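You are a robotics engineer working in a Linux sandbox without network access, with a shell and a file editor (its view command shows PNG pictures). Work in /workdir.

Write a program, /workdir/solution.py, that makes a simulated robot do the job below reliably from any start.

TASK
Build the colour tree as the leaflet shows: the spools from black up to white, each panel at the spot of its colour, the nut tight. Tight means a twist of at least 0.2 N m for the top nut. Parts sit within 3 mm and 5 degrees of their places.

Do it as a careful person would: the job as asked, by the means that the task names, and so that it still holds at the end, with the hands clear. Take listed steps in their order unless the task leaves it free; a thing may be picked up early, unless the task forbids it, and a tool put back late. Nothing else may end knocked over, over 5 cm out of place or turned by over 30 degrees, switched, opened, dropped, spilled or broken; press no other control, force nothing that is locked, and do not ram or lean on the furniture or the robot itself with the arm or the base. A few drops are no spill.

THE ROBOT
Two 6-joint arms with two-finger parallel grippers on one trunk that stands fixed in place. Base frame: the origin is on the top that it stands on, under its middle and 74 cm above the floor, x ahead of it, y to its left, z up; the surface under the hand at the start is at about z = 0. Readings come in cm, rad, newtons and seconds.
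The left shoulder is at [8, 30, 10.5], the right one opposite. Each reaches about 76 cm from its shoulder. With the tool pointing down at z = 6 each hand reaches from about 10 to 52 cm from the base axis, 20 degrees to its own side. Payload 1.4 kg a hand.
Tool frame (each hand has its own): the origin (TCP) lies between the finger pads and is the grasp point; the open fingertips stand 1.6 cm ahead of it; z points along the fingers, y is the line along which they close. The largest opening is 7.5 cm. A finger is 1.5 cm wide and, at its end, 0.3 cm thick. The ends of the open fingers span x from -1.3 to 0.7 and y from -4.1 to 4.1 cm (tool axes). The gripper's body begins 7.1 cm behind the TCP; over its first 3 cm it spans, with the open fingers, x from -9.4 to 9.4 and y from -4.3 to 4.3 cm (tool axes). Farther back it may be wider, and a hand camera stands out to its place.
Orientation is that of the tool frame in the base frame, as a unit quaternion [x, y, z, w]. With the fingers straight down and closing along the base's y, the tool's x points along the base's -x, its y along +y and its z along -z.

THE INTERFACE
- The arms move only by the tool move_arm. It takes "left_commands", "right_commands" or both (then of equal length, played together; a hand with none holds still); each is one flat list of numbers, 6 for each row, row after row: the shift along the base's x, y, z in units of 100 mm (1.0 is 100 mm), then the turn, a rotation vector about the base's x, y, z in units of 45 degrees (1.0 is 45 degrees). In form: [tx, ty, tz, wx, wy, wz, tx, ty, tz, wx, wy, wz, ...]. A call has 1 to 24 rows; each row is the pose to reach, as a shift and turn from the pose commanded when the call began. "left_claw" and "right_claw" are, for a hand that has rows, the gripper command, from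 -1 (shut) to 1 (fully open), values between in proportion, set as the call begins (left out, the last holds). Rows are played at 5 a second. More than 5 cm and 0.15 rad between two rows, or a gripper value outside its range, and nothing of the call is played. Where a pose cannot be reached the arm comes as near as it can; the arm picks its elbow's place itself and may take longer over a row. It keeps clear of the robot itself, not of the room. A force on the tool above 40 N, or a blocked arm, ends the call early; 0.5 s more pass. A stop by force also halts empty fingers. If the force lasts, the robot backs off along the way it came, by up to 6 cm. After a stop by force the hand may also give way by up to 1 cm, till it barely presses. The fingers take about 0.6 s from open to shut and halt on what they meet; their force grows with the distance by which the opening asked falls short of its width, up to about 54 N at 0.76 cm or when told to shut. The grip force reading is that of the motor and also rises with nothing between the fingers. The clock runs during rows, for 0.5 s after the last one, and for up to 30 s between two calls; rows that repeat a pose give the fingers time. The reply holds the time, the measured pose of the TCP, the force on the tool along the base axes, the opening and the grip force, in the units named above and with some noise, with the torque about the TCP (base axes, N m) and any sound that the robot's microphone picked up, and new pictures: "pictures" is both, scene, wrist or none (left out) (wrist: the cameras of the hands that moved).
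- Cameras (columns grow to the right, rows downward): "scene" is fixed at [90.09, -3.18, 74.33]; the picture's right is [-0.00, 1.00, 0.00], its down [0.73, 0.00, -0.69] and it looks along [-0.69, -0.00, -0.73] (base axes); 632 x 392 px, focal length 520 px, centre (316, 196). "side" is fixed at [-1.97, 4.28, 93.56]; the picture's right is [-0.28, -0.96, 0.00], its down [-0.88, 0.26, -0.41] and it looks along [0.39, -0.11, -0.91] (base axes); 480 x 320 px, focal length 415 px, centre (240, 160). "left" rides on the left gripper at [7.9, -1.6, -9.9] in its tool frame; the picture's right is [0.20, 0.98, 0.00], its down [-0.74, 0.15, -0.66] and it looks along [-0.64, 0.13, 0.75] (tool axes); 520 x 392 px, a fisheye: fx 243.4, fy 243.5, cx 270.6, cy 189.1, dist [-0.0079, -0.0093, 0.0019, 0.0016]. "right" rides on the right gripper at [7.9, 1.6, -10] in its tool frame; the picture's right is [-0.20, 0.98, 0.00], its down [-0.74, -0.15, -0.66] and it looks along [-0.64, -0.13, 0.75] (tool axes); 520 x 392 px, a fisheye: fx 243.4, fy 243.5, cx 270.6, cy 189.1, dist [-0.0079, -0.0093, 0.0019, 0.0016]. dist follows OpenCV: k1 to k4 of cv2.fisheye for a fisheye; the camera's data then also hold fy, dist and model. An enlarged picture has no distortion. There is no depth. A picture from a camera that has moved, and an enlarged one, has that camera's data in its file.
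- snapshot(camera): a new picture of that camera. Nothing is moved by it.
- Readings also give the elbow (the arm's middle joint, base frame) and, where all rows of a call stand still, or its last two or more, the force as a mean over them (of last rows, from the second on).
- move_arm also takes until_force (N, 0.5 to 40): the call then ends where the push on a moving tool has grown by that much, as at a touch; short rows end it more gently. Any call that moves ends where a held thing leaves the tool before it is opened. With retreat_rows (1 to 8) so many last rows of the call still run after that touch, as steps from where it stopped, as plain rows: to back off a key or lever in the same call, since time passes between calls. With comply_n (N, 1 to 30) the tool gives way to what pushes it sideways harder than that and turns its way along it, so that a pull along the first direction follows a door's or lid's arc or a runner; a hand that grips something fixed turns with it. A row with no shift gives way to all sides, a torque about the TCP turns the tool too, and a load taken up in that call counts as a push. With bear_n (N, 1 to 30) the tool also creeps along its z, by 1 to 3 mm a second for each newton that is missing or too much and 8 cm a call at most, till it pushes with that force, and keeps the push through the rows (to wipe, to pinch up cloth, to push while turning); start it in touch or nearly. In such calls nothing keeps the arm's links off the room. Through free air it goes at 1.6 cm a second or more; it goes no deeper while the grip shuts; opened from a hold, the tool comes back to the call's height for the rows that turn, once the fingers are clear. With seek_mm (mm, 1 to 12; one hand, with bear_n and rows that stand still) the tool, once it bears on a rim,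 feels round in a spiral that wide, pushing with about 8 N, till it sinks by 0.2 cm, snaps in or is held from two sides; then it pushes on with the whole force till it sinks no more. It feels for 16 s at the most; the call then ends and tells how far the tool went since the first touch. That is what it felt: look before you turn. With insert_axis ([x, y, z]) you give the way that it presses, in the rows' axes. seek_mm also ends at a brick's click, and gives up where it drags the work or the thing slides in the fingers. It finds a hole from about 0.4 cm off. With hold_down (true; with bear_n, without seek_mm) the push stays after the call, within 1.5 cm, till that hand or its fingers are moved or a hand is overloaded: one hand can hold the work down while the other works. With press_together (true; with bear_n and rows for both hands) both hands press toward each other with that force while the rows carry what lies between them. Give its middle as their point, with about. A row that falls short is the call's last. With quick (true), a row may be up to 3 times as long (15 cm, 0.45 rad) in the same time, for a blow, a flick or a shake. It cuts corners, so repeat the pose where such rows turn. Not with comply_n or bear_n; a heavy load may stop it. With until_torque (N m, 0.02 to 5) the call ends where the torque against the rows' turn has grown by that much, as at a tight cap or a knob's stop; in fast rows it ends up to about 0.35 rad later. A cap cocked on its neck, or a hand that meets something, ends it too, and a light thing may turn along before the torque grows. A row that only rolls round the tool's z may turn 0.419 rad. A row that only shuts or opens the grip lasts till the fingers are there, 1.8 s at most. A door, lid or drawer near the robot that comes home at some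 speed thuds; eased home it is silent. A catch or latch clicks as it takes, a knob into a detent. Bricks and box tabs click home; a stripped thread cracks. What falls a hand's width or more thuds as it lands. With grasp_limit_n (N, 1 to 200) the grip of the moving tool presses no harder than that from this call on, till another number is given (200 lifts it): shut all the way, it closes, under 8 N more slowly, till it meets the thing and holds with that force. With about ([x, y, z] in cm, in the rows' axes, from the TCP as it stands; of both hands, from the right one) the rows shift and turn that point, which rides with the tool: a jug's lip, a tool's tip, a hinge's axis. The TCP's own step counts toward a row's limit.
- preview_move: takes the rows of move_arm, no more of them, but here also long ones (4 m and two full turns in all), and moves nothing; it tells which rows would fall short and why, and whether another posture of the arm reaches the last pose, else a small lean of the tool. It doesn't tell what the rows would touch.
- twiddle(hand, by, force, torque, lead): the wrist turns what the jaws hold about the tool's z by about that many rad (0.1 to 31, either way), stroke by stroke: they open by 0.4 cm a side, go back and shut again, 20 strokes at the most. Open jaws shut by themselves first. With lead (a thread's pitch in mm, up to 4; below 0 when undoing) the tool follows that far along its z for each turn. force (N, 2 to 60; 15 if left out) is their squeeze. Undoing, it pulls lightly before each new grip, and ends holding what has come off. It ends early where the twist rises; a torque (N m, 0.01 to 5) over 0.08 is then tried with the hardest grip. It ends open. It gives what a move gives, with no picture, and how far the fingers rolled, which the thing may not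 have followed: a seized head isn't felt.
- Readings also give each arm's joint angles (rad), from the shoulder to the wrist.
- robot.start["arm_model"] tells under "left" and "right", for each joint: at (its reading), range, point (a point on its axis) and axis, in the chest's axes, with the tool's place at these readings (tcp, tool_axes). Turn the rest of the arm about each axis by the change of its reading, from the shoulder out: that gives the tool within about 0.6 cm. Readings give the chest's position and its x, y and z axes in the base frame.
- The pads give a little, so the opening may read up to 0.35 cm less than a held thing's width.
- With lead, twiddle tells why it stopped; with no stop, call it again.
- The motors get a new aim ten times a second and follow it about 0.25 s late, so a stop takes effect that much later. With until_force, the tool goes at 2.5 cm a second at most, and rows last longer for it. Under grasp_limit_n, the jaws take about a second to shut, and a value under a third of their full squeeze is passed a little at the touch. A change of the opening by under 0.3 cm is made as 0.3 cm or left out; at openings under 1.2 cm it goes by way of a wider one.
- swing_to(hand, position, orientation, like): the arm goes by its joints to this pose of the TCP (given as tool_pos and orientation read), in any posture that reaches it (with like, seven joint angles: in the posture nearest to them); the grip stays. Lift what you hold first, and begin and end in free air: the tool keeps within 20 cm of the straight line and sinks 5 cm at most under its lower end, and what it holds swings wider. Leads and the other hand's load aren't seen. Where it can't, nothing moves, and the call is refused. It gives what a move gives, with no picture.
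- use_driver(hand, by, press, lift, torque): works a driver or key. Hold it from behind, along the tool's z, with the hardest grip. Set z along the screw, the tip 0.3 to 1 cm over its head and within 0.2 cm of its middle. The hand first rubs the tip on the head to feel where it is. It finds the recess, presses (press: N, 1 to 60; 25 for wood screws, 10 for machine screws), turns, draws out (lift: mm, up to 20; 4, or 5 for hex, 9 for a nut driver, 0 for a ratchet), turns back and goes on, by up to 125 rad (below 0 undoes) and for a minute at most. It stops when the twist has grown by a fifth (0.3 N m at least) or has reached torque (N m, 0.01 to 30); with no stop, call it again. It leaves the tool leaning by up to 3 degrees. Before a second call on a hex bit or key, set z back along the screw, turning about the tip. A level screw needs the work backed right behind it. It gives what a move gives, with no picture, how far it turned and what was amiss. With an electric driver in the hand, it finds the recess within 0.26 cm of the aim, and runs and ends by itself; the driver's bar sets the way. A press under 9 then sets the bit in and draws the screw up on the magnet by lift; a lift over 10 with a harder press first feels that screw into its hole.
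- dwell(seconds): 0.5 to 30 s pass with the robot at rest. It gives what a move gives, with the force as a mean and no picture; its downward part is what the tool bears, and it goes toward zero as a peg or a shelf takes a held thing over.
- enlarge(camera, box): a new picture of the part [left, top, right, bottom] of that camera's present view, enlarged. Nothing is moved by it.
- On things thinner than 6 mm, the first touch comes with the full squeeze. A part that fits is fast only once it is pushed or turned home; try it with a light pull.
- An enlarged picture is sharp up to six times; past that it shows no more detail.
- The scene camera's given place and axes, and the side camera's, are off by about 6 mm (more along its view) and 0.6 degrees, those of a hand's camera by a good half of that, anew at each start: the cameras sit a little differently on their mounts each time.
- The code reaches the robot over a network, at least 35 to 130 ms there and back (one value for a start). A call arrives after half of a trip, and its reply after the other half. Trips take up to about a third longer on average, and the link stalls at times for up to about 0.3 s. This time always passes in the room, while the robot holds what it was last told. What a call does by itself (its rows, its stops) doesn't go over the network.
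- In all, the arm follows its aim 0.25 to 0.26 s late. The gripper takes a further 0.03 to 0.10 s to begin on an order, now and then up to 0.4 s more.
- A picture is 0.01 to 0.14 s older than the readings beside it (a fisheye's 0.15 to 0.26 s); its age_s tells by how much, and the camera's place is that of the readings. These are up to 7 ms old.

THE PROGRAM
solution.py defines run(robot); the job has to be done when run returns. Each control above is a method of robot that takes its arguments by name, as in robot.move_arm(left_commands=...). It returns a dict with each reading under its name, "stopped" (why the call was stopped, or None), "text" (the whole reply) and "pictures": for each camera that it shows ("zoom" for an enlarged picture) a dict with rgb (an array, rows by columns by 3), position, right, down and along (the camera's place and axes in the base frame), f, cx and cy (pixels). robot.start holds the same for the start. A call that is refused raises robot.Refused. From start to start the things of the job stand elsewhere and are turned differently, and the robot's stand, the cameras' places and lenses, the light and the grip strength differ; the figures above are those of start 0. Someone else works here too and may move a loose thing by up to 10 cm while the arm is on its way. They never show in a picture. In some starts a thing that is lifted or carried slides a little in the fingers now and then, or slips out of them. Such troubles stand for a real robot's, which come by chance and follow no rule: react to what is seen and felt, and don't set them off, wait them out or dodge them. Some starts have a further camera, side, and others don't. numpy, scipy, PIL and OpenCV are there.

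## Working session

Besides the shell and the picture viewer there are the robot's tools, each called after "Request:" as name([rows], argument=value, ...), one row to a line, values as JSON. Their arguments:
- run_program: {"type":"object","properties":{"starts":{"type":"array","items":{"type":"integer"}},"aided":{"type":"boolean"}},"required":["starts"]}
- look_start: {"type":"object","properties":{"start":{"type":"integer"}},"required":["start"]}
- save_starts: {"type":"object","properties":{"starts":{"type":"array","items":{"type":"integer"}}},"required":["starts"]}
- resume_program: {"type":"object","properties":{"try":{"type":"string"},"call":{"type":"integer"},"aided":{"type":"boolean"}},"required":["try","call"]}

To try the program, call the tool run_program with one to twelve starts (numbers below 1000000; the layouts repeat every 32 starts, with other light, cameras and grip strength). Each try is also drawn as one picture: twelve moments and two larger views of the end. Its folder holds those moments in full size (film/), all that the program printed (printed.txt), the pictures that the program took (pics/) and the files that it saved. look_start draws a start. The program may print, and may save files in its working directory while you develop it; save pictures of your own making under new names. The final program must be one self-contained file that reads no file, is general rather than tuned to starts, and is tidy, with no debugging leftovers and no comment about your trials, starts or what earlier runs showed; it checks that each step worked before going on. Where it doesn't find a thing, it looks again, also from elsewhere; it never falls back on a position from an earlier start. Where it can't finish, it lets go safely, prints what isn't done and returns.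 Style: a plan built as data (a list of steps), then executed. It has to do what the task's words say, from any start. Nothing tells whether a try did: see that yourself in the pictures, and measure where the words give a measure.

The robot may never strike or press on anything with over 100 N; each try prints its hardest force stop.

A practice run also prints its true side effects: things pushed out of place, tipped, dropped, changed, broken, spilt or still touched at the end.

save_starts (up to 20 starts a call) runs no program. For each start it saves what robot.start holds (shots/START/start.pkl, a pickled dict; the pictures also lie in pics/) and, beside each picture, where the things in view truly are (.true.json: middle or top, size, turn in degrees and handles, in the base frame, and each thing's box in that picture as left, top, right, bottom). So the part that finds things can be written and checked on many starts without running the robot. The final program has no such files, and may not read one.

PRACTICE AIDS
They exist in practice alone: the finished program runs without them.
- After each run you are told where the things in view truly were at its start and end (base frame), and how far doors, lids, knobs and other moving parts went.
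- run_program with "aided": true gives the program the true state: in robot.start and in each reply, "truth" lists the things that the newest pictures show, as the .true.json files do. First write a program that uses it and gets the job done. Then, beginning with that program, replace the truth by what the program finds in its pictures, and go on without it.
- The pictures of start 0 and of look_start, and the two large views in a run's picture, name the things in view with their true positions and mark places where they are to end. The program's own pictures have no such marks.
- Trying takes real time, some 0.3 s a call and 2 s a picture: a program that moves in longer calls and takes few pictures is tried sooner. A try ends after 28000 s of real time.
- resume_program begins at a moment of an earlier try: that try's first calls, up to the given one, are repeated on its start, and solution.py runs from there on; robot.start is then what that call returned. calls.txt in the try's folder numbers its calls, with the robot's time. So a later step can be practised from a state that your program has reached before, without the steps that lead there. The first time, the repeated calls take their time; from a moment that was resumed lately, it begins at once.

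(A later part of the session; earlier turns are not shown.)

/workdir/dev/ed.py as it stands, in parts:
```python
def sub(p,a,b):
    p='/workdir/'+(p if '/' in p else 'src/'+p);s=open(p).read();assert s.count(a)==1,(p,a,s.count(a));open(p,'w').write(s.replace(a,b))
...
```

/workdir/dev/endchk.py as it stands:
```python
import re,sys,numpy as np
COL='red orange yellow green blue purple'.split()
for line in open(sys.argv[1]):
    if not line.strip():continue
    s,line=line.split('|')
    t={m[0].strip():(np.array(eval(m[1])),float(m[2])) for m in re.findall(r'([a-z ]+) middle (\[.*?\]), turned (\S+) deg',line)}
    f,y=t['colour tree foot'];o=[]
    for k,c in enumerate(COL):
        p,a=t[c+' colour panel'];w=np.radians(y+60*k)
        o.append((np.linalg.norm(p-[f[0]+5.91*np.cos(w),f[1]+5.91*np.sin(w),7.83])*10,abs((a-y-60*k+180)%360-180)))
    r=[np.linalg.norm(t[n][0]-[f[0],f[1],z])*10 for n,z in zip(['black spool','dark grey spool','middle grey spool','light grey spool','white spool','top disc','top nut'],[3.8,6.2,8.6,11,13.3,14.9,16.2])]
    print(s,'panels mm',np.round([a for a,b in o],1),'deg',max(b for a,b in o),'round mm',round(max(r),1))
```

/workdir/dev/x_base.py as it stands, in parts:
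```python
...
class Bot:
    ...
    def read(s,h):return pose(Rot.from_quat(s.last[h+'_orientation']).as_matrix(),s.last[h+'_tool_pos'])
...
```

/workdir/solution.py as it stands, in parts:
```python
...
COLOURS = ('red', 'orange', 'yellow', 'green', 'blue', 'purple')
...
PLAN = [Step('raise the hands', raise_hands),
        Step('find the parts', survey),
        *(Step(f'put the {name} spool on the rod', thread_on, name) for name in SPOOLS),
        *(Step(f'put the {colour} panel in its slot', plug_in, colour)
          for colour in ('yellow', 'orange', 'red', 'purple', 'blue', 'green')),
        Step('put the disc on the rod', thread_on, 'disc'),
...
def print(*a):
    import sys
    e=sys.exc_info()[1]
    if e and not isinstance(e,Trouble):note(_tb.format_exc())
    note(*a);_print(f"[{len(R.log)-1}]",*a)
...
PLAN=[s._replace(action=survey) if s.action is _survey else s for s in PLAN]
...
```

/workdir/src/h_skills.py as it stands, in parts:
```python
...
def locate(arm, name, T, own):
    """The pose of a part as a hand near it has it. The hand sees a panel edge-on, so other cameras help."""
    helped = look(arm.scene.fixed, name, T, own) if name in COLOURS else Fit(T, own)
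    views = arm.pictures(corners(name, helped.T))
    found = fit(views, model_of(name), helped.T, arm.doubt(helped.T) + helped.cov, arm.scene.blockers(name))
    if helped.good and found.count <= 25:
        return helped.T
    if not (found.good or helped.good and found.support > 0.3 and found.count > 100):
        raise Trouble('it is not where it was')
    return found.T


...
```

```bash
cd /workdir && grep -E "sway|^\[[0-9]+\] >|sits|Trouble|leans|failed" runs/048_start346/notes.txt | sed -n 12,100p | cut -c1-170; sed -n '/see that the yellow/,$p' runs/048_start314/notes.txt | cut -c1-200 | head -50
```

```text
[310]  sits white True 0.77/557 0.84/390 0.62/207 0.77/170 [ 0.   -0.03 -0.03] [0.1 0.4 0. ]
[310] > put the yellow panel in its slot
[354] locate failed yellow 0.38/30
[532]   sway -0.07 true (0, np.float64(0.06)) w 3.01 0.78/526 0.82/488 0.85/431 0.84/330 0.76/236 0.76/48
[539]  sits yellow True 0.79/593 0.85/527 0.85/384 0.79/288 [-0.03 -0.02  0.09] [1.3 0.7 0.7]
[539] > put the orange panel in its slot
[630]   sway -0.03 true (0, np.float64(0.03)) w 3.01 0.74/816 0.83/423 0.70/392 0.95/216 0.67/366 0.72/321 0.68/124 0.70/86
[642]  sits orange True 0.79/447 0.72/1004 0.66/473 0.89/254 0.68/402 0.76/345 0.72/222 0.76/154 [-0.01 -0.02  0.02] [0.2 0.1 0.3]
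[642] > put the red panel in its slot
[721]   sway 0.05 true (0, np.float64(0.11)) w 3.01 0.74/687 0.69/698 0.72/180 0.78/303 0.65/288 0.83/96
[733]  sits red True 0.70/925 0.68/730 0.72/809 0.77/226 0.81/444 0.76/276 0.89/266 0.69/140 [-0.04  0.    0.03] [-0.1  0.2 -0.1]
[733] > put the purple panel in its slot
[836]   sway 0.01 true (0, np.float64(0.05)) w 3.04 0.68/678 0.63/839 0.60/297 0.47/288
[846]  sits purple True 0.67/968 0.64/823 0.65/865 0.65/435 0.63/272 0.53/108 [-0.04 -0.02  0.02] [-0.3  0.  -0.1]
[846] > put the blue panel in its slot
[913]   sway 0.02 true (0, np.float64(0.03)) w 1.82 0.53/570 0.61/1203 0.56/169 0.80/267 0.83/132 0.00/0
[923]  sits blue True 0.50/316 0.62/1308 0.63/77 0.82/336 0.59/154 0.79/116 [0.07 0.06 0.02] [ 0.1 -0.3  0.1]
[923] > put the green panel in its slot
[1072]   sway 0.2 true (2, np.float64(0.23)) w 2.62 0.53/1154 0.67/1122 0.89/267 0.47/60
[1082]   sway 0.18 true (2, np.float64(0.23)) w 2.62 0.54/1137 0.68/1095 0.88/267 0.46/57
[1092]   sway 0.15 true (1, np.float64(0.23)) w 2.62 0.54/1130 0.68/1099 0.89/267 0.45/60
[1101]  sits green True 0.58/1353 0.61/1140 0.78/453 0.67/148 [0.04 0.02 0.05] [-1.1 -0.3  0.5]
[1101] > put the disc on the rod
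[1147]  sits disc True 0.55/895 0.63/855 0.69/294 0.78/208 [ 0.    0.02 -0.08] [-0. -0.  0.]
[1147] > screw the nut on tight
[1332] > see that the red panel still stands upright
[1337]  sits red True 0.57/892 0.64/799 0.63/316 0.74/258 [-0.02  0.03  0.06] [-0.6  0.5 -0.2]
[1337] > see that the orange panel still stands upright
[1345]  sits orange True 0.62/997 0.52/851 0.75/408 0.76/196 [0.01 0.03 0.01] [0.7 0.2 0.6]
[1345] > see that the yellow panel still stands upright
[1354]  sits yellow True 0.68/1018 0.62/1045 0.68/1095 0.76/411 0.82/236 0.62/124 [-0.02  0.04  0.05] [1.  0.1 0.3]
[1354] > see that the green panel still stands upright
[1361]  sits green True 0.65/1284 0.64/1050 0.75/423 0.73/104 [0.05 0.03 0.02] [ 0.3 -0.4  0.2]
[1361] > see that the blue panel still stands upright
[1368]  sits blue True 0.53/994 0.57/859 0.65/429 0.82/196 [ 0.03 -0.    0.05] [-0.4 -0.2  0.5]
[1368] > see that the purple panel still stands upright
[1375]  sits purple True 0.57/1259 0.64/996 0.77/1061 0.62/324 0.69/176 0.62/174 [-0.02  0.04  0.07] [-0.1 -0.1 -0.4]
[1375] > clear the hands
[1389] > see that the yellow panel still stands upright
[1397]  sits yellow False 0.55/961 0.48/928 0.67/999 0.68/411 0.86/238 0.66/170 [ 0.07 -0.01  0.07] [-2.6 -0.   0.4]
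[1403]  look l 0.78/268 [ 0.1  0.3 -0. ] err[0.38 0.02 0.14] tilt 2.7/3 yaw 3.1
[1407] locate failed yellow 0.19/10
[1407] Trouble with "see that the yellow panel still stands upright": it is not where it was
[1407] regain
[1491] survey foot [ 0.3 -0.2] 0.5 yel 0.3/0 base [[-1.4, -0.1], [-1.0, -0.1]] t 1908
[1500]  sits yellow False 0.56/1070 0.48/926 0.67/1037 0.68/435 0.65/182 0.79/184 [ 0.05 -0.03  0.09] [-2.6 -0.   0.3]
[1507]  look l 0.74/300 [ 0.1  0.3 -0. ] err[ 0.31 -0.01  0.18] tilt 2.5/3 yaw 1.7
[1511] locate failed yellow 0.62/14
[1511] Trouble with "see that the yellow panel still stands upright": it is not where it was
[1511] regain
[1594] survey foot [ 0.3 -0.2] 0.5 yel 0.3/0 base [[-1.5, -0.1], [-0.9, -0.1]] t 2050
[1602]  sits yellow False 0.62/1001 0.49/921 0.69/1003 0.77/396 0.83/182 0.69/170 [ 0.08 -0.03  0.08] [-2.8 -0.1  0.3]
[1609]  look l 0.72/300 [0.1 0.2 0. ] err[ 0.24 -0.09  0.22] tilt 1.8/3 yaw 2.2
[1612]  loc l 0.78/34 [-0.  0. -0.] err[ 0.21 -0.05  0.21] tilt 2.1/3 yaw 1.5
[1633]   sway -0.41 true (3, np.float64(-0.26)) w 3.0 0.42/649 0.00/0 0.42/652 0.71/757 0.74/390 0.00/0
[1643]   sway 0.09 true (1, np.float64(0.19)) w 3.0 0.43/652 0.71/789 0.75/390 0.00/0
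[1648]  sits yellow True 0.67/950 0.80/459 [0.01 0.03 0.09] [-0.6 -0.2  0.8]
[1648] > see that the green panel still stands upright
[1655]  sits green True 0.61/765 0.51/867 0.82/330 0.68/134 [-0.02  0.02  0.07] [ 0.2 -0.1  0.6]
[1655] > see that the blue panel still stands upright
[1663]  sits blue True 0.49/1097 0.59/968 0.74/447 0.56/130 [-0.03 -0.02  0.08] [-0.3 -0.2  0.3]
[1663] > see that the purple panel still stands upright
[1668]  sits purple False 0.65/1301 0.62/910 0.73/330 0.74/164 [-0.01  0.05  0.06] [3.  0.1 0.3]
[1673]  look l 0.64/294 [-0.  -0.1  0. ] err[ 0.2  -0.32  0.2 ] tilt 3.0/3 yaw -0.5
[1675]  look ss 0.69/79 [-0.  0.  0.] err[ 0.19 -0.31  0.21] tilt 3.2/3 yaw 0.3
[1677]  loc l 0.66/184 [ 0.1  0.  -0. ] err[ 0.3  -0.33  0.19] tilt 3.3/3 yaw 0.5
[1688]   sway -0.09 true (1, np.float64(-0.08)) w 3.02 0.63/609 0.45/282
[1695]  sits purple True 0.59/1079 0.62/910 0.66/270 0.71/160 [-0.05  0.02  0.07] [ 1.  -0.  -0.1]
[1695] > clear the hands
[1696] The colour tree is built.
[1696] cpu 314
```

```bash
cd /workdir; ls -l --time-style=full-iso runs/048_start314 runs/048_start346 runs/047_start314 runs/047_start346 | awk '{print $6,$7,$9}' | grep -E "film.png|solution|state_2|notes|calls|state_14|state_7"; uptime; grep -n -B3 -A3 "left the tool" runs/048_start314/notes.txt | cut -c1-200; sed -n '/> screw the nut/,/see that the red/p' runs/048_start314/notes.txt | cut -c1-200
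```

```text
1970-01-01 00:00:00.000000000 calls.txt
1970-01-01 00:00:00.000000000 film.png
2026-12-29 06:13:39.687826495 notes.txt
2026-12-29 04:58:23.025280598 solution.py
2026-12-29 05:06:14.624987142 state_2.pkl
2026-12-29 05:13:32.051033894 state_7.pkl
1970-01-01 00:00:00.000000000 calls.txt
1970-01-01 00:00:00.000000000 film.png
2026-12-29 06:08:59.279609421 notes.txt
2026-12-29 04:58:08.982993234 solution.py
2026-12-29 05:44:36.179814902 state_14.pkl
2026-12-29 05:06:11.769951660 state_2.pkl
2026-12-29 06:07:40.506987939 state_20.pkl
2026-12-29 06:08:55.807126128 state_21.pkl
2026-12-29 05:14:39.310935611 state_7.pkl
1970-01-01 00:00:00.000000000 calls.txt
1970-01-01 00:00:00.000000000 film.png
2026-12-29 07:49:40.697333927 notes.txt
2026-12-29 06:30:08.591774864 solution.py
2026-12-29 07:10:04.271810946 state_14.pkl
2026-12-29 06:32:35.037995720 state_2.pkl
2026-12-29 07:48:43.273308884 state_20.pkl
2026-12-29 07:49:37.662901647 state_21.pkl
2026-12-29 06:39:03.643149216 state_7.pkl
1970-01-01 00:00:00.000000000 calls.txt
1970-01-01 00:00:00.000000000 film.png
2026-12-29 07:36:23.462419591 notes.txt
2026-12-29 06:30:08.140590481 solution.py
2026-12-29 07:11:10.130667132 state_14.pkl
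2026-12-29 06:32:40.988355486 state_2.pkl
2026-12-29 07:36:15.136752486 state_20.pkl
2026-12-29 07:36:20.696778542 state_21.pkl
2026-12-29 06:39:54.597391197 state_7.pkl
 07:51:01 up 1 day,  7:26,  0 users,  load average: 0.09, 0.10, 0.07
190-[1139]   w 0.57/916 1 [ 0.1   0.01 16.2 ] [0.3] Fz 3
191-[1147]   w 0.57/905 1 [ 0.09 -0.   16.2 ] [0.4] Fz -2
192-[1155]   w 0.57/946 1 [ 0.09 -0.02 16.21] [0.5] Fz 5
193:[1158] Trouble with "screw the nut on tight": the left arm was stopped in row 5 (left hand): the held thing left the tool; the commanded pose is now the measured one
194-[1158] regain
195-[1240]  look ss 0.18/97 [0. 0. 0.] err[-43.35  36.03 -15.67] tilt 50.0/0
196-[1241]  look ss 0.70/81 [-0.3  0.1 -0. ] err[ 0.4  -0.13 -0.65] tilt 0.0/0
[1111] > screw the nut on tight
[1117]  loc l 0.72/168 [-0.4 -0.1 -0.1] err[ 0.09 -0.29 -0.17] tilt 0.4/0
[1123]  loc l 0.61/158 [-0.  -0.1  0. ] err[ 0.02 -0.43 -0.04] tilt 0.8/0
[1129]   w 0.63/915 1 [ 0.45  0.08 17.96] [0.5] Fz -2
[1139]   w 0.57/916 1 [ 0.1   0.01 16.2 ] [0.3] Fz 3
[1147]   w 0.57/905 1 [ 0.09 -0.   16.2 ] [0.4] Fz -2
[1155]   w 0.57/946 1 [ 0.09 -0.02 16.21] [0.5] Fz 5
[1158] Trouble with "screw the nut on tight": the left arm was stopped in row 5 (left hand): the held thing left the tool; the commanded pose is now the measured one
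[1158] regain
[1240]  look ss 0.18/97 [0. 0. 0.] err[-43.35  36.03 -15.67] tilt 50.0/0
[1241]  look ss 0.70/81 [-0.3  0.1 -0. ] err[ 0.4  -0.13 -0.65] tilt 0.0/0
[1242]  look ss 0.70/81 [-0.3  0.1 -0. ] err[ 0.4  -0.13 -0.65] tilt 0.0/0
[1243]  look ss 0.70/81 [-0.2  0.1 -0. ] err[ 0.4  -0.12 -0.65] tilt 0.0/0
[1244]  look ss 0.68/81 [-0.2  0.1 -0. ] err[ 0.4  -0.13 -0.65] tilt 0.0/0
[1245]  look ss 0.70/81 [-0.3 -0.1 -0. ] err[ 0.41 -0.11 -0.65] tilt 0.0/0
[1246]  look ss 0.68/81 [-0.3 -0.1 -0. ] err[ 0.41 -0.11 -0.65] tilt 0.0/0
[1246] survey foot [ 0.3 -0.2] 0.5 nut 0.7 base [[-1.2, -0.1], [-1.1, -0.0]] t 1424
[1375] > see that the red panel still stands upright
```

```bash
cd /workdir && export OMP_NUM_THREADS=1 OPENBLAS_NUM_THREADS=1 && python3 - <<'EOF'
exec(open('dev/ed.py').read())
sub('h_skills.py','''    if helped.good and found.count <= 25:
''','''    if name in COLOURS and found.count <= 25 and (helped.good or helped.count < 80):
''')
EOF
./build.sh && python3 dev/undef.py solution.py | grep -v "unused local"; rm -rf /tmp/src_049; cp -r src /tmp/src_049; cp solution.py dev/solution_049.py; md5sum solution.py; wc -l solution.py; grep -n -i -E "truth|open\(|pickle|note\(" solution.py; sed -n '/^def locate/,/^def gripping/p' solution.py; python3 -c "
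import ast;exec(compile(open('solution.py').read(),'s','exec'));print(len(PLAN))"
```

```text
unused ['run']
c11ce7b803730cf77a44076a6c9f0a49  solution.py
2534 solution.py
def locate(arm, name, T, own):
    """The pose of a part as a hand near it has it. The hand sees a panel edge-on, so other cameras help."""
    helped = look(arm.scene.fixed, name, T, own) if name in COLOURS else Fit(T, own)
    views = arm.pictures(corners(name, helped.T))
    found = fit(views, model_of(name), helped.T, arm.doubt(helped.T) + helped.cov, arm.scene.blockers(name))
    if name in COLOURS and found.count <= 25 and (helped.good or helped.count < 80):
        return helped.T
    if not (found.good or helped.good and found.support > 0.3 and found.count > 100):
        raise Trouble('it is not where it was')
    return found.T


def gripping(arm):
22
```

Request:
run_program(starts=[416,417,418,419,420,421])

```text
start 416: the program ran to its end; ended at 1713 s after 1456 calls; force stops 0; side effects: none; picture: runs/049_start416/film.png
truly, at the start (base frame, cm): colour tree foot middle [40.0, -3.3, 8.2], turned 161.0 degrees; black spool middle [8.1, -11.7, 1.2], turned -48.0 degrees; dark grey spool middle [21.2, 2.6, 1.2], turned 59.0 degrees; middle grey spool middle [30.2, -26.7, 1.2], turned -100.0 degrees; light grey spool middle [15.1, -3.5, 1.2], turned 4.0 degrees; white spool middle [16.7, 9.6, 1.2], turned -3.0 degrees; red colour panel middle [43.7, -25.5, 7.4], turned 11.0 degrees; orange colour panel middle [44.5, 19.7, 7.4], turned -33.0 degrees; yellow colour panel middle [44.9, -31.6, 7.4], turned 11.0 degrees; green colour panel middle [42.5, -19.5, 7.4], turned 11.0 degrees; blue colour panel middle [41.1, 14.5, 7.4], turned -33.0 degrees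; purple colour panel middle [47.9, 25.1, 7.3], turned -33.0 degrees; top disc middle [25.2, 18.5, 0.4], turned -100.0 degrees; top nut middle [27.9, -36.2, 0.9], turned -19.0 degrees; slotted stand middle [43.3, 20.2, 1.1], turned -33.0 degrees; slotted stand middle [42.5, -26.0, 1.1], turned 11.0 degrees
truly, at the end (base frame, cm): colour tree foot middle [40.0, -3.3, 8.2], turned 161.0 degrees; black spool middle [40.0, -3.3, 3.8], turned 131.0 degrees; dark grey spool middle [40.0, -3.3, 6.2], turned 0.0 degrees; middle grey spool middle [40.0, -3.3, 8.6], turned -26.0 degrees; light grey spool middle [40.0, -3.3, 11.0], turned -128.0 degrees; white spool middle [40.0, -3.4, 13.3], turned 72.0 degrees; red colour panel middle [34.4, -1.4, 7.8], turned 162.0 degrees; orange colour panel middle [35.6, -7.2, 7.8], turned -139.0 degrees; yellow colour panel middle [41.2, -9.0, 7.8], turned -78.0 degrees; green colour panel middle [45.6, -5.2, 7.8], turned -19.0 degrees; blue colour panel middle [44.5, 0.6, 7.8], turned 42.0 degrees; purple colour panel middle [38.8, 2.4, 7.8], turned 101.0 degrees; top disc middle [40.1, -3.3, 14.9], turned -123.0 degrees; top nut middle [40.0, -3.3, 16.2], turned 7.0 degrees; slotted stand middle [42.9, -25.9, 1.1], turned 11.0 degrees; slotted stand middle [43.6, 20.1, 1.1], turned -33.0 degrees
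Trouble with "put the white spool on the rod": the fingers did not get hold of it
The colour tree is built.

start 417: the program ran to its end; ended at 1885 s after 1507 calls; force stops 0; side effects: none; picture: runs/049_start417/film.png
truly, at the start (base frame, cm): colour tree foot middle [38.1, 9.5, 8.2], turned -97.0 degrees; black spool middle [18.6, -7.7, 1.2], turned 62.0 degrees; dark grey spool middle [27.2, 24.8, 1.2], turned 29.0 degrees; middle grey spool middle [24.3, -0.8, 1.2], turned 31.0 degrees; light grey spool middle [22.6, 6.6, 1.2], turned 121.0 degrees; white spool middle [38.0, 26.3, 1.2], turned -59.0 degrees; red colour panel middle [44.3, -11.8, 7.4], turned 12.0 degrees; orange colour panel middle [45.2, 40.0, 7.4], turned 6.0 degrees; yellow colour panel middle [45.6, -17.8, 7.4], turned 12.0 degrees; green colour panel middle [43.0, -5.7, 7.4], turned 12.0 degrees; blue colour panel middle [45.9, 33.8, 7.4], turned 6.0 degrees; purple colour panel middle [44.5, 46.1, 7.4], turned 6.0 degrees; top disc middle [21.3, 14.3, 0.4], turned 77.0 degrees; top nut middle [21.5, -17.4, 0.9], turned 34.0 degrees; slotted stand middle [43.2, -12.2, 1.1], turned 12.0 degrees; slotted stand middle [44.0, 39.6, 1.1], turned 6.0 degrees
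truly, at the end (base frame, cm): colour tree foot middle [38.1, 9.6, 8.2], turned -97.0 degrees; black spool middle [38.1, 9.5, 3.8], turned 167.0 degrees; dark grey spool middle [38.2, 9.5, 6.2], turned 82.0 degrees; middle grey spool middle [38.1, 9.5, 8.6], turned 47.0 degrees; light grey spool middle [38.1, 9.6, 11.0], turned 103.0 degrees; white spool middle [38.1, 9.5, 13.3], turned -154.0 degrees; red colour panel middle [37.5, 3.7, 7.8], turned -96.0 degrees; orange colour panel middle [42.9, 6.0, 7.8], turned -36.0 degrees; yellow colour panel middle [43.5, 11.8, 7.8], turned 23.0 degrees; green colour panel middle [38.9, 15.4, 7.8], turned 83.0 degrees; blue colour panel middle [33.4, 13.1, 7.8], turned 143.0 degrees; purple colour panel middle [32.7, 7.3, 7.8], turned -157.0 degrees; top disc middle [38.1, 9.6, 14.9], turned 40.0 degrees; top nut middle [38.1, 9.6, 16.2], turned 153.0 degrees; flat brush middle [27.2, -75.6, 17.1], turned 97.0 degrees; slotted stand middle [44.2, 39.6, 1.1], turned 6.0 degrees
Trouble with "put the black spool on the rod": the left arm was stopped in row 7 (left hand): the held thing left the tool; the commanded pose is now the measured one
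Trouble with "screw the nut on tight": the left arm was stopped in row 5 (left hand): the held thing left the tool; the commanded pose is now the measured one
The colour tree is built.

start 418: the program ran to its end; ended at 1712 s after 1449 calls; force stops 0; side effects: none; picture: runs/049_start418/film.png
truly, at the start (base frame, cm): colour tree foot middle [37.4, 19.3, 8.2], turned 78.0 degrees; black spool middle [18.8, 1.1, 1.2], turned -24.0 degrees; dark grey spool middle [16.5, 29.0, 1.2], turned 12.0 degrees; middle grey spool middle [20.2, -13.1, 1.2], turned -97.0 degrees; light grey spool middle [28.8, 5.1, 1.2], turned -96.0 degrees; white spool middle [30.9, 34.5, 1.2], turned 122.0 degrees; red colour panel middle [41.8, -5.3, 7.4], turned 0.0 degrees; orange colour panel middle [41.5, 44.3, 7.4], turned -4.0 degrees; yellow colour panel middle [41.8, -11.4, 7.4], turned 0.0 degrees; green colour panel middle [41.8, 0.9, 7.4], turned 0.0 degrees; blue colour panel middle [41.1, 38.1, 7.4], turned -4.0 degrees; purple colour panel middle [41.9, 50.5, 7.4], turned -4.0 degrees; top disc middle [12.2, 48.2, 0.4], turned -82.0 degrees; top nut middle [14.1, -6.5, 0.9], turned 57.0 degrees; slotted stand middle [40.2, 44.1, 1.1], turned -4.0 degrees; leaflet middle [59.8, 12.2, 13.3], turned -93.0 degrees
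truly, at the end (base frame, cm): colour tree foot middle [37.4, 19.3, 8.2], turned 78.0 degrees; black spool middle [37.3, 19.3, 3.8], turned 64.0 degrees; dark grey spool middle [37.4, 19.4, 6.2], turned 159.0 degrees; middle grey spool middle [37.4, 19.3, 8.6], turned -20.0 degrees; light grey spool middle [37.4, 19.3, 11.0], turned -140.0 degrees; white spool middle [37.4, 19.3, 13.3], turned -1.0 degrees; red colour panel middle [38.7, 25.0, 7.8], turned 78.0 degrees; orange colour panel middle [33.1, 23.3, 7.8], turned 138.0 degrees; yellow colour panel middle [31.8, 17.6, 7.8], turned -163.0 degrees; green colour panel middle [36.1, 13.5, 7.8], turned -102.0 degrees; blue colour panel middle [41.7, 15.3, 7.8], turned -42.0 degrees; purple colour panel middle [43.0, 21.1, 7.8], turned 18.0 degrees; top disc middle [37.4, 19.3, 14.9], turned -124.0 degrees; top nut middle [37.4, 19.3, 16.2], turned -143.0 degrees; flat brush middle [27.2, -65.6, 17.1], turned 97.0 degrees; flat brush middle [26.2, -66.1, 16.8], turned 98.0 degrees
Trouble with "put the white spool on the rod": it is not where it was
The colour tree is built.

start 419: the program ran to its end; ended at 1526 s after 1251 calls; force stops 0; side effects: none; picture: runs/049_start419/film.png
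truly, at the start (base frame, cm): colour tree foot middle [32.0, 4.5, 8.2], turned -79.0 degrees; black spool middle [23.1, -10.9, 1.2], turned -129.0 degrees; dark grey spool middle [24.8, 20.4, 1.2], turned 25.0 degrees; middle grey spool middle [25.9, -27.7, 1.2], turned 81.0 degrees; light grey spool middle [15.2, -3.0, 1.2], turned 35.0 degrees; white spool middle [13.5, 26.4, 1.2], turned 159.0 degrees; red colour panel middle [38.9, -15.5, 7.4], turned 26.0 degrees; orange colour panel middle [43.7, 29.4, 7.4], turned -45.0 degrees; yellow colour panel middle [41.6, -21.1, 7.4], turned 26.0 degrees; green colour panel middle [36.2, -9.9, 7.4], turned 26.0 degrees; blue colour panel middle [39.4, 25.0, 7.4], turned -45.0 degrees; purple colour panel middle [48.1, 33.9, 7.4], turned -45.0 degrees; top disc middle [49.3, 50.3, 0.4], turned -11.0 degrees; top nut middle [13.9, -14.5, 0.9], turned -47.0 degrees; slotted stand middle [42.7, 30.2, 1.1], turned -45.0 degrees; slotted stand middle [37.9, -16.3, 1.1], turned 26.0 degrees
truly, at the end (base frame, cm): colour tree foot middle [32.0, 4.5, 8.2], turned -79.0 degrees; black spool middle [32.0, 4.4, 3.8], turned -111.0 degrees; dark grey spool middle [32.1, 4.5, 6.2], turned -29.0 degrees; middle grey spool middle [32.0, 4.4, 8.6], turned 37.0 degrees; light grey spool middle [32.1, 4.5, 11.0], turned -45.0 degrees; white spool middle [32.0, 4.4, 13.3], turned 6.0 degrees; red colour panel middle [33.1, -1.4, 7.8], turned -79.0 degrees; orange colour panel middle [37.6, 2.5, 7.8], turned -20.0 degrees; yellow colour panel middle [36.5, 8.3, 7.8], turned 41.0 degrees; green colour panel middle [30.9, 10.2, 7.8], turned 101.0 degrees; blue colour panel middle [26.5, 6.4, 7.8], turned 160.0 degrees; purple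 colour panel middle [27.5, 0.7, 7.8], turned -139.0 degrees; top disc middle [32.0, 4.4, 14.9], turned -32.0 degrees; top nut middle [32.0, 4.5, 16.2], turned 58.0 degrees; slotted stand middle [42.8, 30.2, 1.1], turned -44.0 degrees; slotted stand middle [38.2, -16.1, 1.1], turned 26.0 degrees
The colour tree is built.

start 420: the program ran to its end; ended at 1509 s after 1239 calls; force stops 0; side effects: none; picture: runs/049_start420/film.png
truly, at the start (base frame, cm): colour tree foot middle [37.7, 8.6, 8.2], turned -178.0 degrees; black spool middle [14.7, -5.1, 1.2], turned -122.0 degrees; dark grey spool middle [28.6, 24.6, 1.2], turned 165.0 degrees; middle grey spool middle [17.2, -17.8, 1.2], turned 153.0 degrees; light grey spool middle [18.3, 8.5, 1.2], turned -176.0 degrees; white spool middle [16.8, 26.5, 1.2], turned 107.0 degrees; red colour panel middle [39.1, -14.8, 7.4], turned -16.0 degrees; orange colour panel middle [43.1, 31.9, 7.3], turned -5.0 degrees; yellow colour panel middle [37.4, -20.7, 7.4], turned -16.0 degrees; green colour panel middle [40.8, -8.8, 7.4], turned -16.0 degrees; blue colour panel middle [42.5, 26.4, 7.4], turned -6.0 degrees; purple colour panel middle [43.7, 38.7, 7.4], turned -6.0 degrees; top disc middle [27.0, 33.5, 0.4], turned 82.0 degrees; top nut middle [25.2, -23.5, 0.9], turned 153.0 degrees; slotted stand middle [41.8, 32.5, 1.1], turned -5.0 degrees; slotted stand middle [37.8, -14.7, 1.1], turned -16.0 degrees
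truly, at the end (base frame, cm): colour tree foot middle [37.7, 8.6, 8.2], turned -178.0 degrees; black spool middle [37.7, 8.6, 3.8], turned -48.0 degrees; dark grey spool middle [37.7, 8.6, 6.2], turned -140.0 degrees; middle grey spool middle [37.7, 8.6, 8.6], turned -157.0 degrees; light grey spool middle [37.7, 8.6, 11.0], turned 136.0 degrees; white spool middle [37.7, 8.6, 13.3], turned 24.0 degrees; red colour panel middle [31.8, 8.4, 7.8], turned -178.0 degrees; orange colour panel middle [34.9, 3.3, 7.8], turned -118.0 degrees; yellow colour panel middle [40.9, 3.6, 7.8], turned -57.0 degrees; green colour panel middle [43.5, 8.8, 7.8], turned 2.0 degrees; blue colour panel middle [40.4, 13.8, 7.8], turned 62.0 degrees; purple colour panel middle [34.5, 13.6, 7.8], turned 122.0 degrees; top disc middle [37.7, 8.6, 14.9], turned 83.0 degrees; top nut middle [37.7, 8.6, 16.2], turned -160.0 degrees; slotted stand middle [42.2, 32.5, 1.1], turned -6.0 degrees; flat brush middle [27.2, -75.6, 17.1], turned 97.0 degrees
The colour tree is built.

start 421: the program ran to its end; ended at 1578 s after 1299 calls; force stops 0; side effects: none; picture: runs/049_start421/film.png
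truly, at the start (base frame, cm): colour tree foot middle [34.0, 17.2, 8.2], turned 86.0 degrees; black spool middle [7.7, 13.5, 1.2], turned 38.0 degrees; dark grey spool middle [23.8, 34.8, 1.2], turned -164.0 degrees; middle grey spool middle [15.9, 1.9, 1.2], turned 74.0 degrees; light grey spool middle [14.5, 11.6, 1.2], turned -81.0 degrees; white spool middle [29.4, 39.7, 1.2], turned -89.0 degrees; red colour panel middle [41.3, -2.7, 7.4], turned 35.0 degrees; orange colour panel middle [45.0, 44.0, 7.4], turned -36.0 degrees; yellow colour panel middle [44.8, -7.8, 7.4], turned 35.0 degrees; green colour panel middle [37.7, 2.4, 7.4], turned 35.0 degrees; blue colour panel middle [41.4, 39.0, 7.4], turned -36.0 degrees; purple colour panel middle [48.6, 49.1, 7.4], turned -36.0 degrees; top disc middle [19.6, 48.4, 0.4], turned -178.0 degrees; top nut middle [23.9, -22.5, 0.9], turned -134.0 degrees; slotted stand middle [43.9, 44.6, 1.1], turned -36.0 degrees; leaflet middle [64.9, 21.7, 13.3], turned -90.0 degrees
truly, at the end (base frame, cm): colour tree foot middle [34.0, 17.2, 8.2], turned 86.0 degrees; black spool middle [34.0, 17.3, 3.8], turned -45.0 degrees; dark grey spool middle [33.9, 17.3, 6.2], turned 98.0 degrees; middle grey spool middle [34.0, 17.3, 8.6], turned -155.0 degrees; light grey spool middle [34.0, 17.2, 11.0], turned 13.0 degrees; white spool middle [34.0, 17.2, 13.3], turned -80.0 degrees; red colour panel middle [34.4, 23.2, 7.8], turned 86.0 degrees; orange colour panel middle [29.1, 20.5, 7.8], turned 147.0 degrees; yellow colour panel middle [28.7, 14.7, 7.8], turned -154.0 degrees; green colour panel middle [33.5, 11.3, 7.8], turned -94.0 degrees; blue colour panel middle [38.9, 13.9, 7.8], turned -34.0 degrees; purple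 colour panel middle [39.2, 19.9, 7.8], turned 26.0 degrees; top disc middle [33.9, 17.2, 14.9], turned 27.0 degrees; top nut middle [34.0, 17.2, 16.2], turned -57.0 degrees; flat brush middle [27.2, -65.6, 17.1], turned 97.0 degrees; flat brush middle [26.2, -66.1, 16.8], turned 98.0 degrees
The colour tree is built.
```

```bash
cd /workdir && cat > /tmp/e049a.txt <<'EOF'
416|colour tree foot middle [40.0, -3.3, 8.2], turned 161.0 degrees; black spool middle [40.0, -3.3, 3.8], turned 131.0 degrees; dark grey spool middle [40.0, -3.3, 6.2], turned 0.0 degrees; middle grey spool middle [40.0, -3.3, 8.6], turned -26.0 degrees; light grey spool middle [40.0, -3.3, 11.0], turned -128.0 degrees; white spool middle [40.0, -3.4, 13.3], turned 72.0 degrees; red colour panel middle [34.4, -1.4, 7.8], turned 162.0 degrees; orange colour panel middle [35.6, -7.2, 7.8], turned -139.0 degrees; yellow colour panel middle [41.2, -9.0, 7.8], turned -78.0 degrees; green colour panel middle [45.6, -5.2, 7.8], turned -19.0 degrees; blue colour panel middle [44.5, 0.6, 7.8], turned 42.0 degrees; purple colour panel middle [38.8, 2.4, 7.8], turned 101.0 degrees; top disc middle [40.1, -3.3, 14.9], turned -123.0 degrees; top nut middle [40.0, -3.3, 16.2], turned 7.0 degrees
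417|colour tree foot middle [38.1, 9.6, 8.2], turned -97.0 degrees; black spool middle [38.1, 9.5, 3.8], turned 167.0 degrees; dark grey spool middle [38.2, 9.5, 6.2], turned 82.0 degrees; middle grey spool middle [38.1, 9.5, 8.6], turned 47.0 degrees; light grey spool middle [38.1, 9.6, 11.0], turned 103.0 degrees; white spool middle [38.1, 9.5, 13.3], turned -154.0 degrees; red colour panel middle [37.5, 3.7, 7.8], turned -96.0 degrees; orange colour panel middle [42.9, 6.0, 7.8], turned -36.0 degrees; yellow colour panel middle [43.5, 11.8, 7.8], turned 23.0 degrees; green colour panel middle [38.9, 15.4, 7.8], turned 83.0 degrees; blue colour panel middle [33.4, 13.1, 7.8], turned 143.0 degrees; purple colour panel middle [32.7, 7.3, 7.8], turned -157.0 degrees; top disc middle [38.1, 9.6, 14.9], turned 40.0 degrees; top nut middle [38.1, 9.6, 16.2], turned 153.0 degrees
418|colour tree foot middle [37.4, 19.3, 8.2], turned 78.0 degrees; black spool middle [37.3, 19.3, 3.8], turned 64.0 degrees; dark grey spool middle [37.4, 19.4, 6.2], turned 159.0 degrees; middle grey spool middle [37.4, 19.3, 8.6], turned -20.0 degrees; light grey spool middle [37.4, 19.3, 11.0], turned -140.0 degrees; white spool middle [37.4, 19.3, 13.3], turned -1.0 degrees; red colour panel middle [38.7, 25.0, 7.8], turned 78.0 degrees; orange colour panel middle [33.1, 23.3, 7.8], turned 138.0 degrees; yellow colour panel middle [31.8, 17.6, 7.8], turned -163.0 degrees; green colour panel middle [36.1, 13.5, 7.8], turned -102.0 degrees; blue colour panel middle [41.7, 15.3, 7.8], turned -42.0 degrees; purple colour panel middle [43.0, 21.1, 7.8], turned 18.0 degrees; top disc middle [37.4, 19.3, 14.9], turned -124.0 degrees; top nut middle [37.4, 19.3, 16.2], turned -143.0 degrees
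419|colour tree foot middle [32.0, 4.5, 8.2], turned -79.0 degrees; black spool middle [32.0, 4.4, 3.8], turned -111.0 degrees; dark grey spool middle [32.1, 4.5, 6.2], turned -29.0 degrees; middle grey spool middle [32.0, 4.4, 8.6], turned 37.0 degrees; light grey spool middle [32.1, 4.5, 11.0], turned -45.0 degrees; white spool middle [32.0, 4.4, 13.3], turned 6.0 degrees; red colour panel middle [33.1, -1.4, 7.8], turned -79.0 degrees; orange colour panel middle [37.6, 2.5, 7.8], turned -20.0 degrees; yellow colour panel middle [36.5, 8.3, 7.8], turned 41.0 degrees; green colour panel middle [30.9, 10.2, 7.8], turned 101.0 degrees; blue colour panel middle [26.5, 6.4, 7.8], turned 160.0 degrees; purple colour panel middle [27.5, 0.7, 7.8], turned -139.0 degrees; top disc middle [32.0, 4.4, 14.9], turned -32.0 degrees; top nut middle [32.0, 4.5, 16.2], turned 58.0 degrees
420|colour tree foot middle [37.7, 8.6, 8.2], turned -178.0 degrees; black spool middle [37.7, 8.6, 3.8], turned -48.0 degrees; dark grey spool middle [37.7, 8.6, 6.2], turned -140.0 degrees; middle grey spool middle [37.7, 8.6, 8.6], turned -157.0 degrees; light grey spool middle [37.7, 8.6, 11.0], turned 136.0 degrees; white spool middle [37.7, 8.6, 13.3], turned 24.0 degrees; red colour panel middle [31.8, 8.4, 7.8], turned -178.0 degrees; orange colour panel middle [34.9, 3.3, 7.8], turned -118.0 degrees; yellow colour panel middle [40.9, 3.6, 7.8], turned -57.0 degrees; green colour panel middle [43.5, 8.8, 7.8], turned 2.0 degrees; blue colour panel middle [40.4, 13.8, 7.8], turned 62.0 degrees; purple colour panel middle [34.5, 13.6, 7.8], turned 122.0 degrees; top disc middle [37.7, 8.6, 14.9], turned 83.0 degrees; top nut middle [37.7, 8.6, 16.2], turned -160.0 degrees
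421|colour tree foot middle [34.0, 17.2, 8.2], turned 86.0 degrees; black spool middle [34.0, 17.3, 3.8], turned -45.0 degrees; dark grey spool middle [33.9, 17.3, 6.2], turned 98.0 degrees; middle grey spool middle [34.0, 17.3, 8.6], turned -155.0 degrees; light grey spool middle [34.0, 17.2, 11.0], turned 13.0 degrees; white spool middle [34.0, 17.2, 13.3], turned -80.0 degrees; red colour panel middle [34.4, 23.2, 7.8], turned 86.0 degrees; orange colour panel middle [29.1, 20.5, 7.8], turned 147.0 degrees; yellow colour panel middle [28.7, 14.7, 7.8], turned -154.0 degrees; green colour panel middle [33.5, 11.3, 7.8], turned -94.0 degrees; blue colour panel middle [38.9, 13.9, 7.8], turned -34.0 degrees; purple colour panel middle [39.2, 19.9, 7.8], turned 26.0 degrees; top disc middle [33.9, 17.2, 14.9], turned 27.0 degrees; top nut middle [34.0, 17.2, 16.2], turned -57.0 degrees
EOF
python3 dev/endchk.py /tmp/e049a.txt; for s in 416 417 418 419 420 421; do echo == $s; grep -n -i -E "torque|twist" runs/049_start$s/calls.txt | tail -3 | cut -c1-260; done; head -5 runs/049_start416/calls.txt | cut -c1-300; cat dev/pc.py
```

```text
416 panels mm [0.4 0.7 1.3 0.4 0.5 1.3] deg 1.0 round mm 1.0
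417 panels mm [1.3 1.  1.2 1.1 0.7 0.5] deg 1.0 round mm 1.4
418 panels mm [1.1 1.1 1.3 0.8 1.1 0.4] deg 1.0 round mm 1.0
419 panels mm [1.1 0.8 0.9 1.1 1.  0.9] deg 1.0 round mm 1.0
420 panels mm [0.3 0.9 0.8 1.1 0.8 0.8] deg 1.0 round mm 0.0
421 panels mm [1.1 0.3 1.  0.9 0.3 1.6] deg 1.0 round mm 1.4
== 416
== 417
== 418
== 419
== 420
== 421
1 2.7 s move_arm
2 5.2 s move_arm
3 7.8 s move_arm
4 10.1 s move_arm
5 10.2 s snapshot
# pc.py RUN a b : picture files of the calls a..b
import sys,os
def table(run):
    calls=[l.split() for l in open(f'/workdir/runs/{run}/calls.txt')]
    pics=sorted((int(f.split('_')[0]),f) for f in os.listdir(f'/workdir/runs/{run}/pics') if f.endswith('png') and not f.startswith('000'))
    shots=[c for c in calls if c[3] in('snapshot','enlarge')]
    assert len(shots)==len(pics),(len(shots),len(pics))
    return {int(c[0]):(float(c[1]),f'/workdir/runs/{run}/pics/'+f) for c,(_,f) in zip(shots,pics)}
if __name__=='__main__':
    t=table(sys.argv[1]);print(' '.join(f for k,(_,f) in t.items() if int(sys.argv[2])<=k<=int(sys.argv[3])))
```

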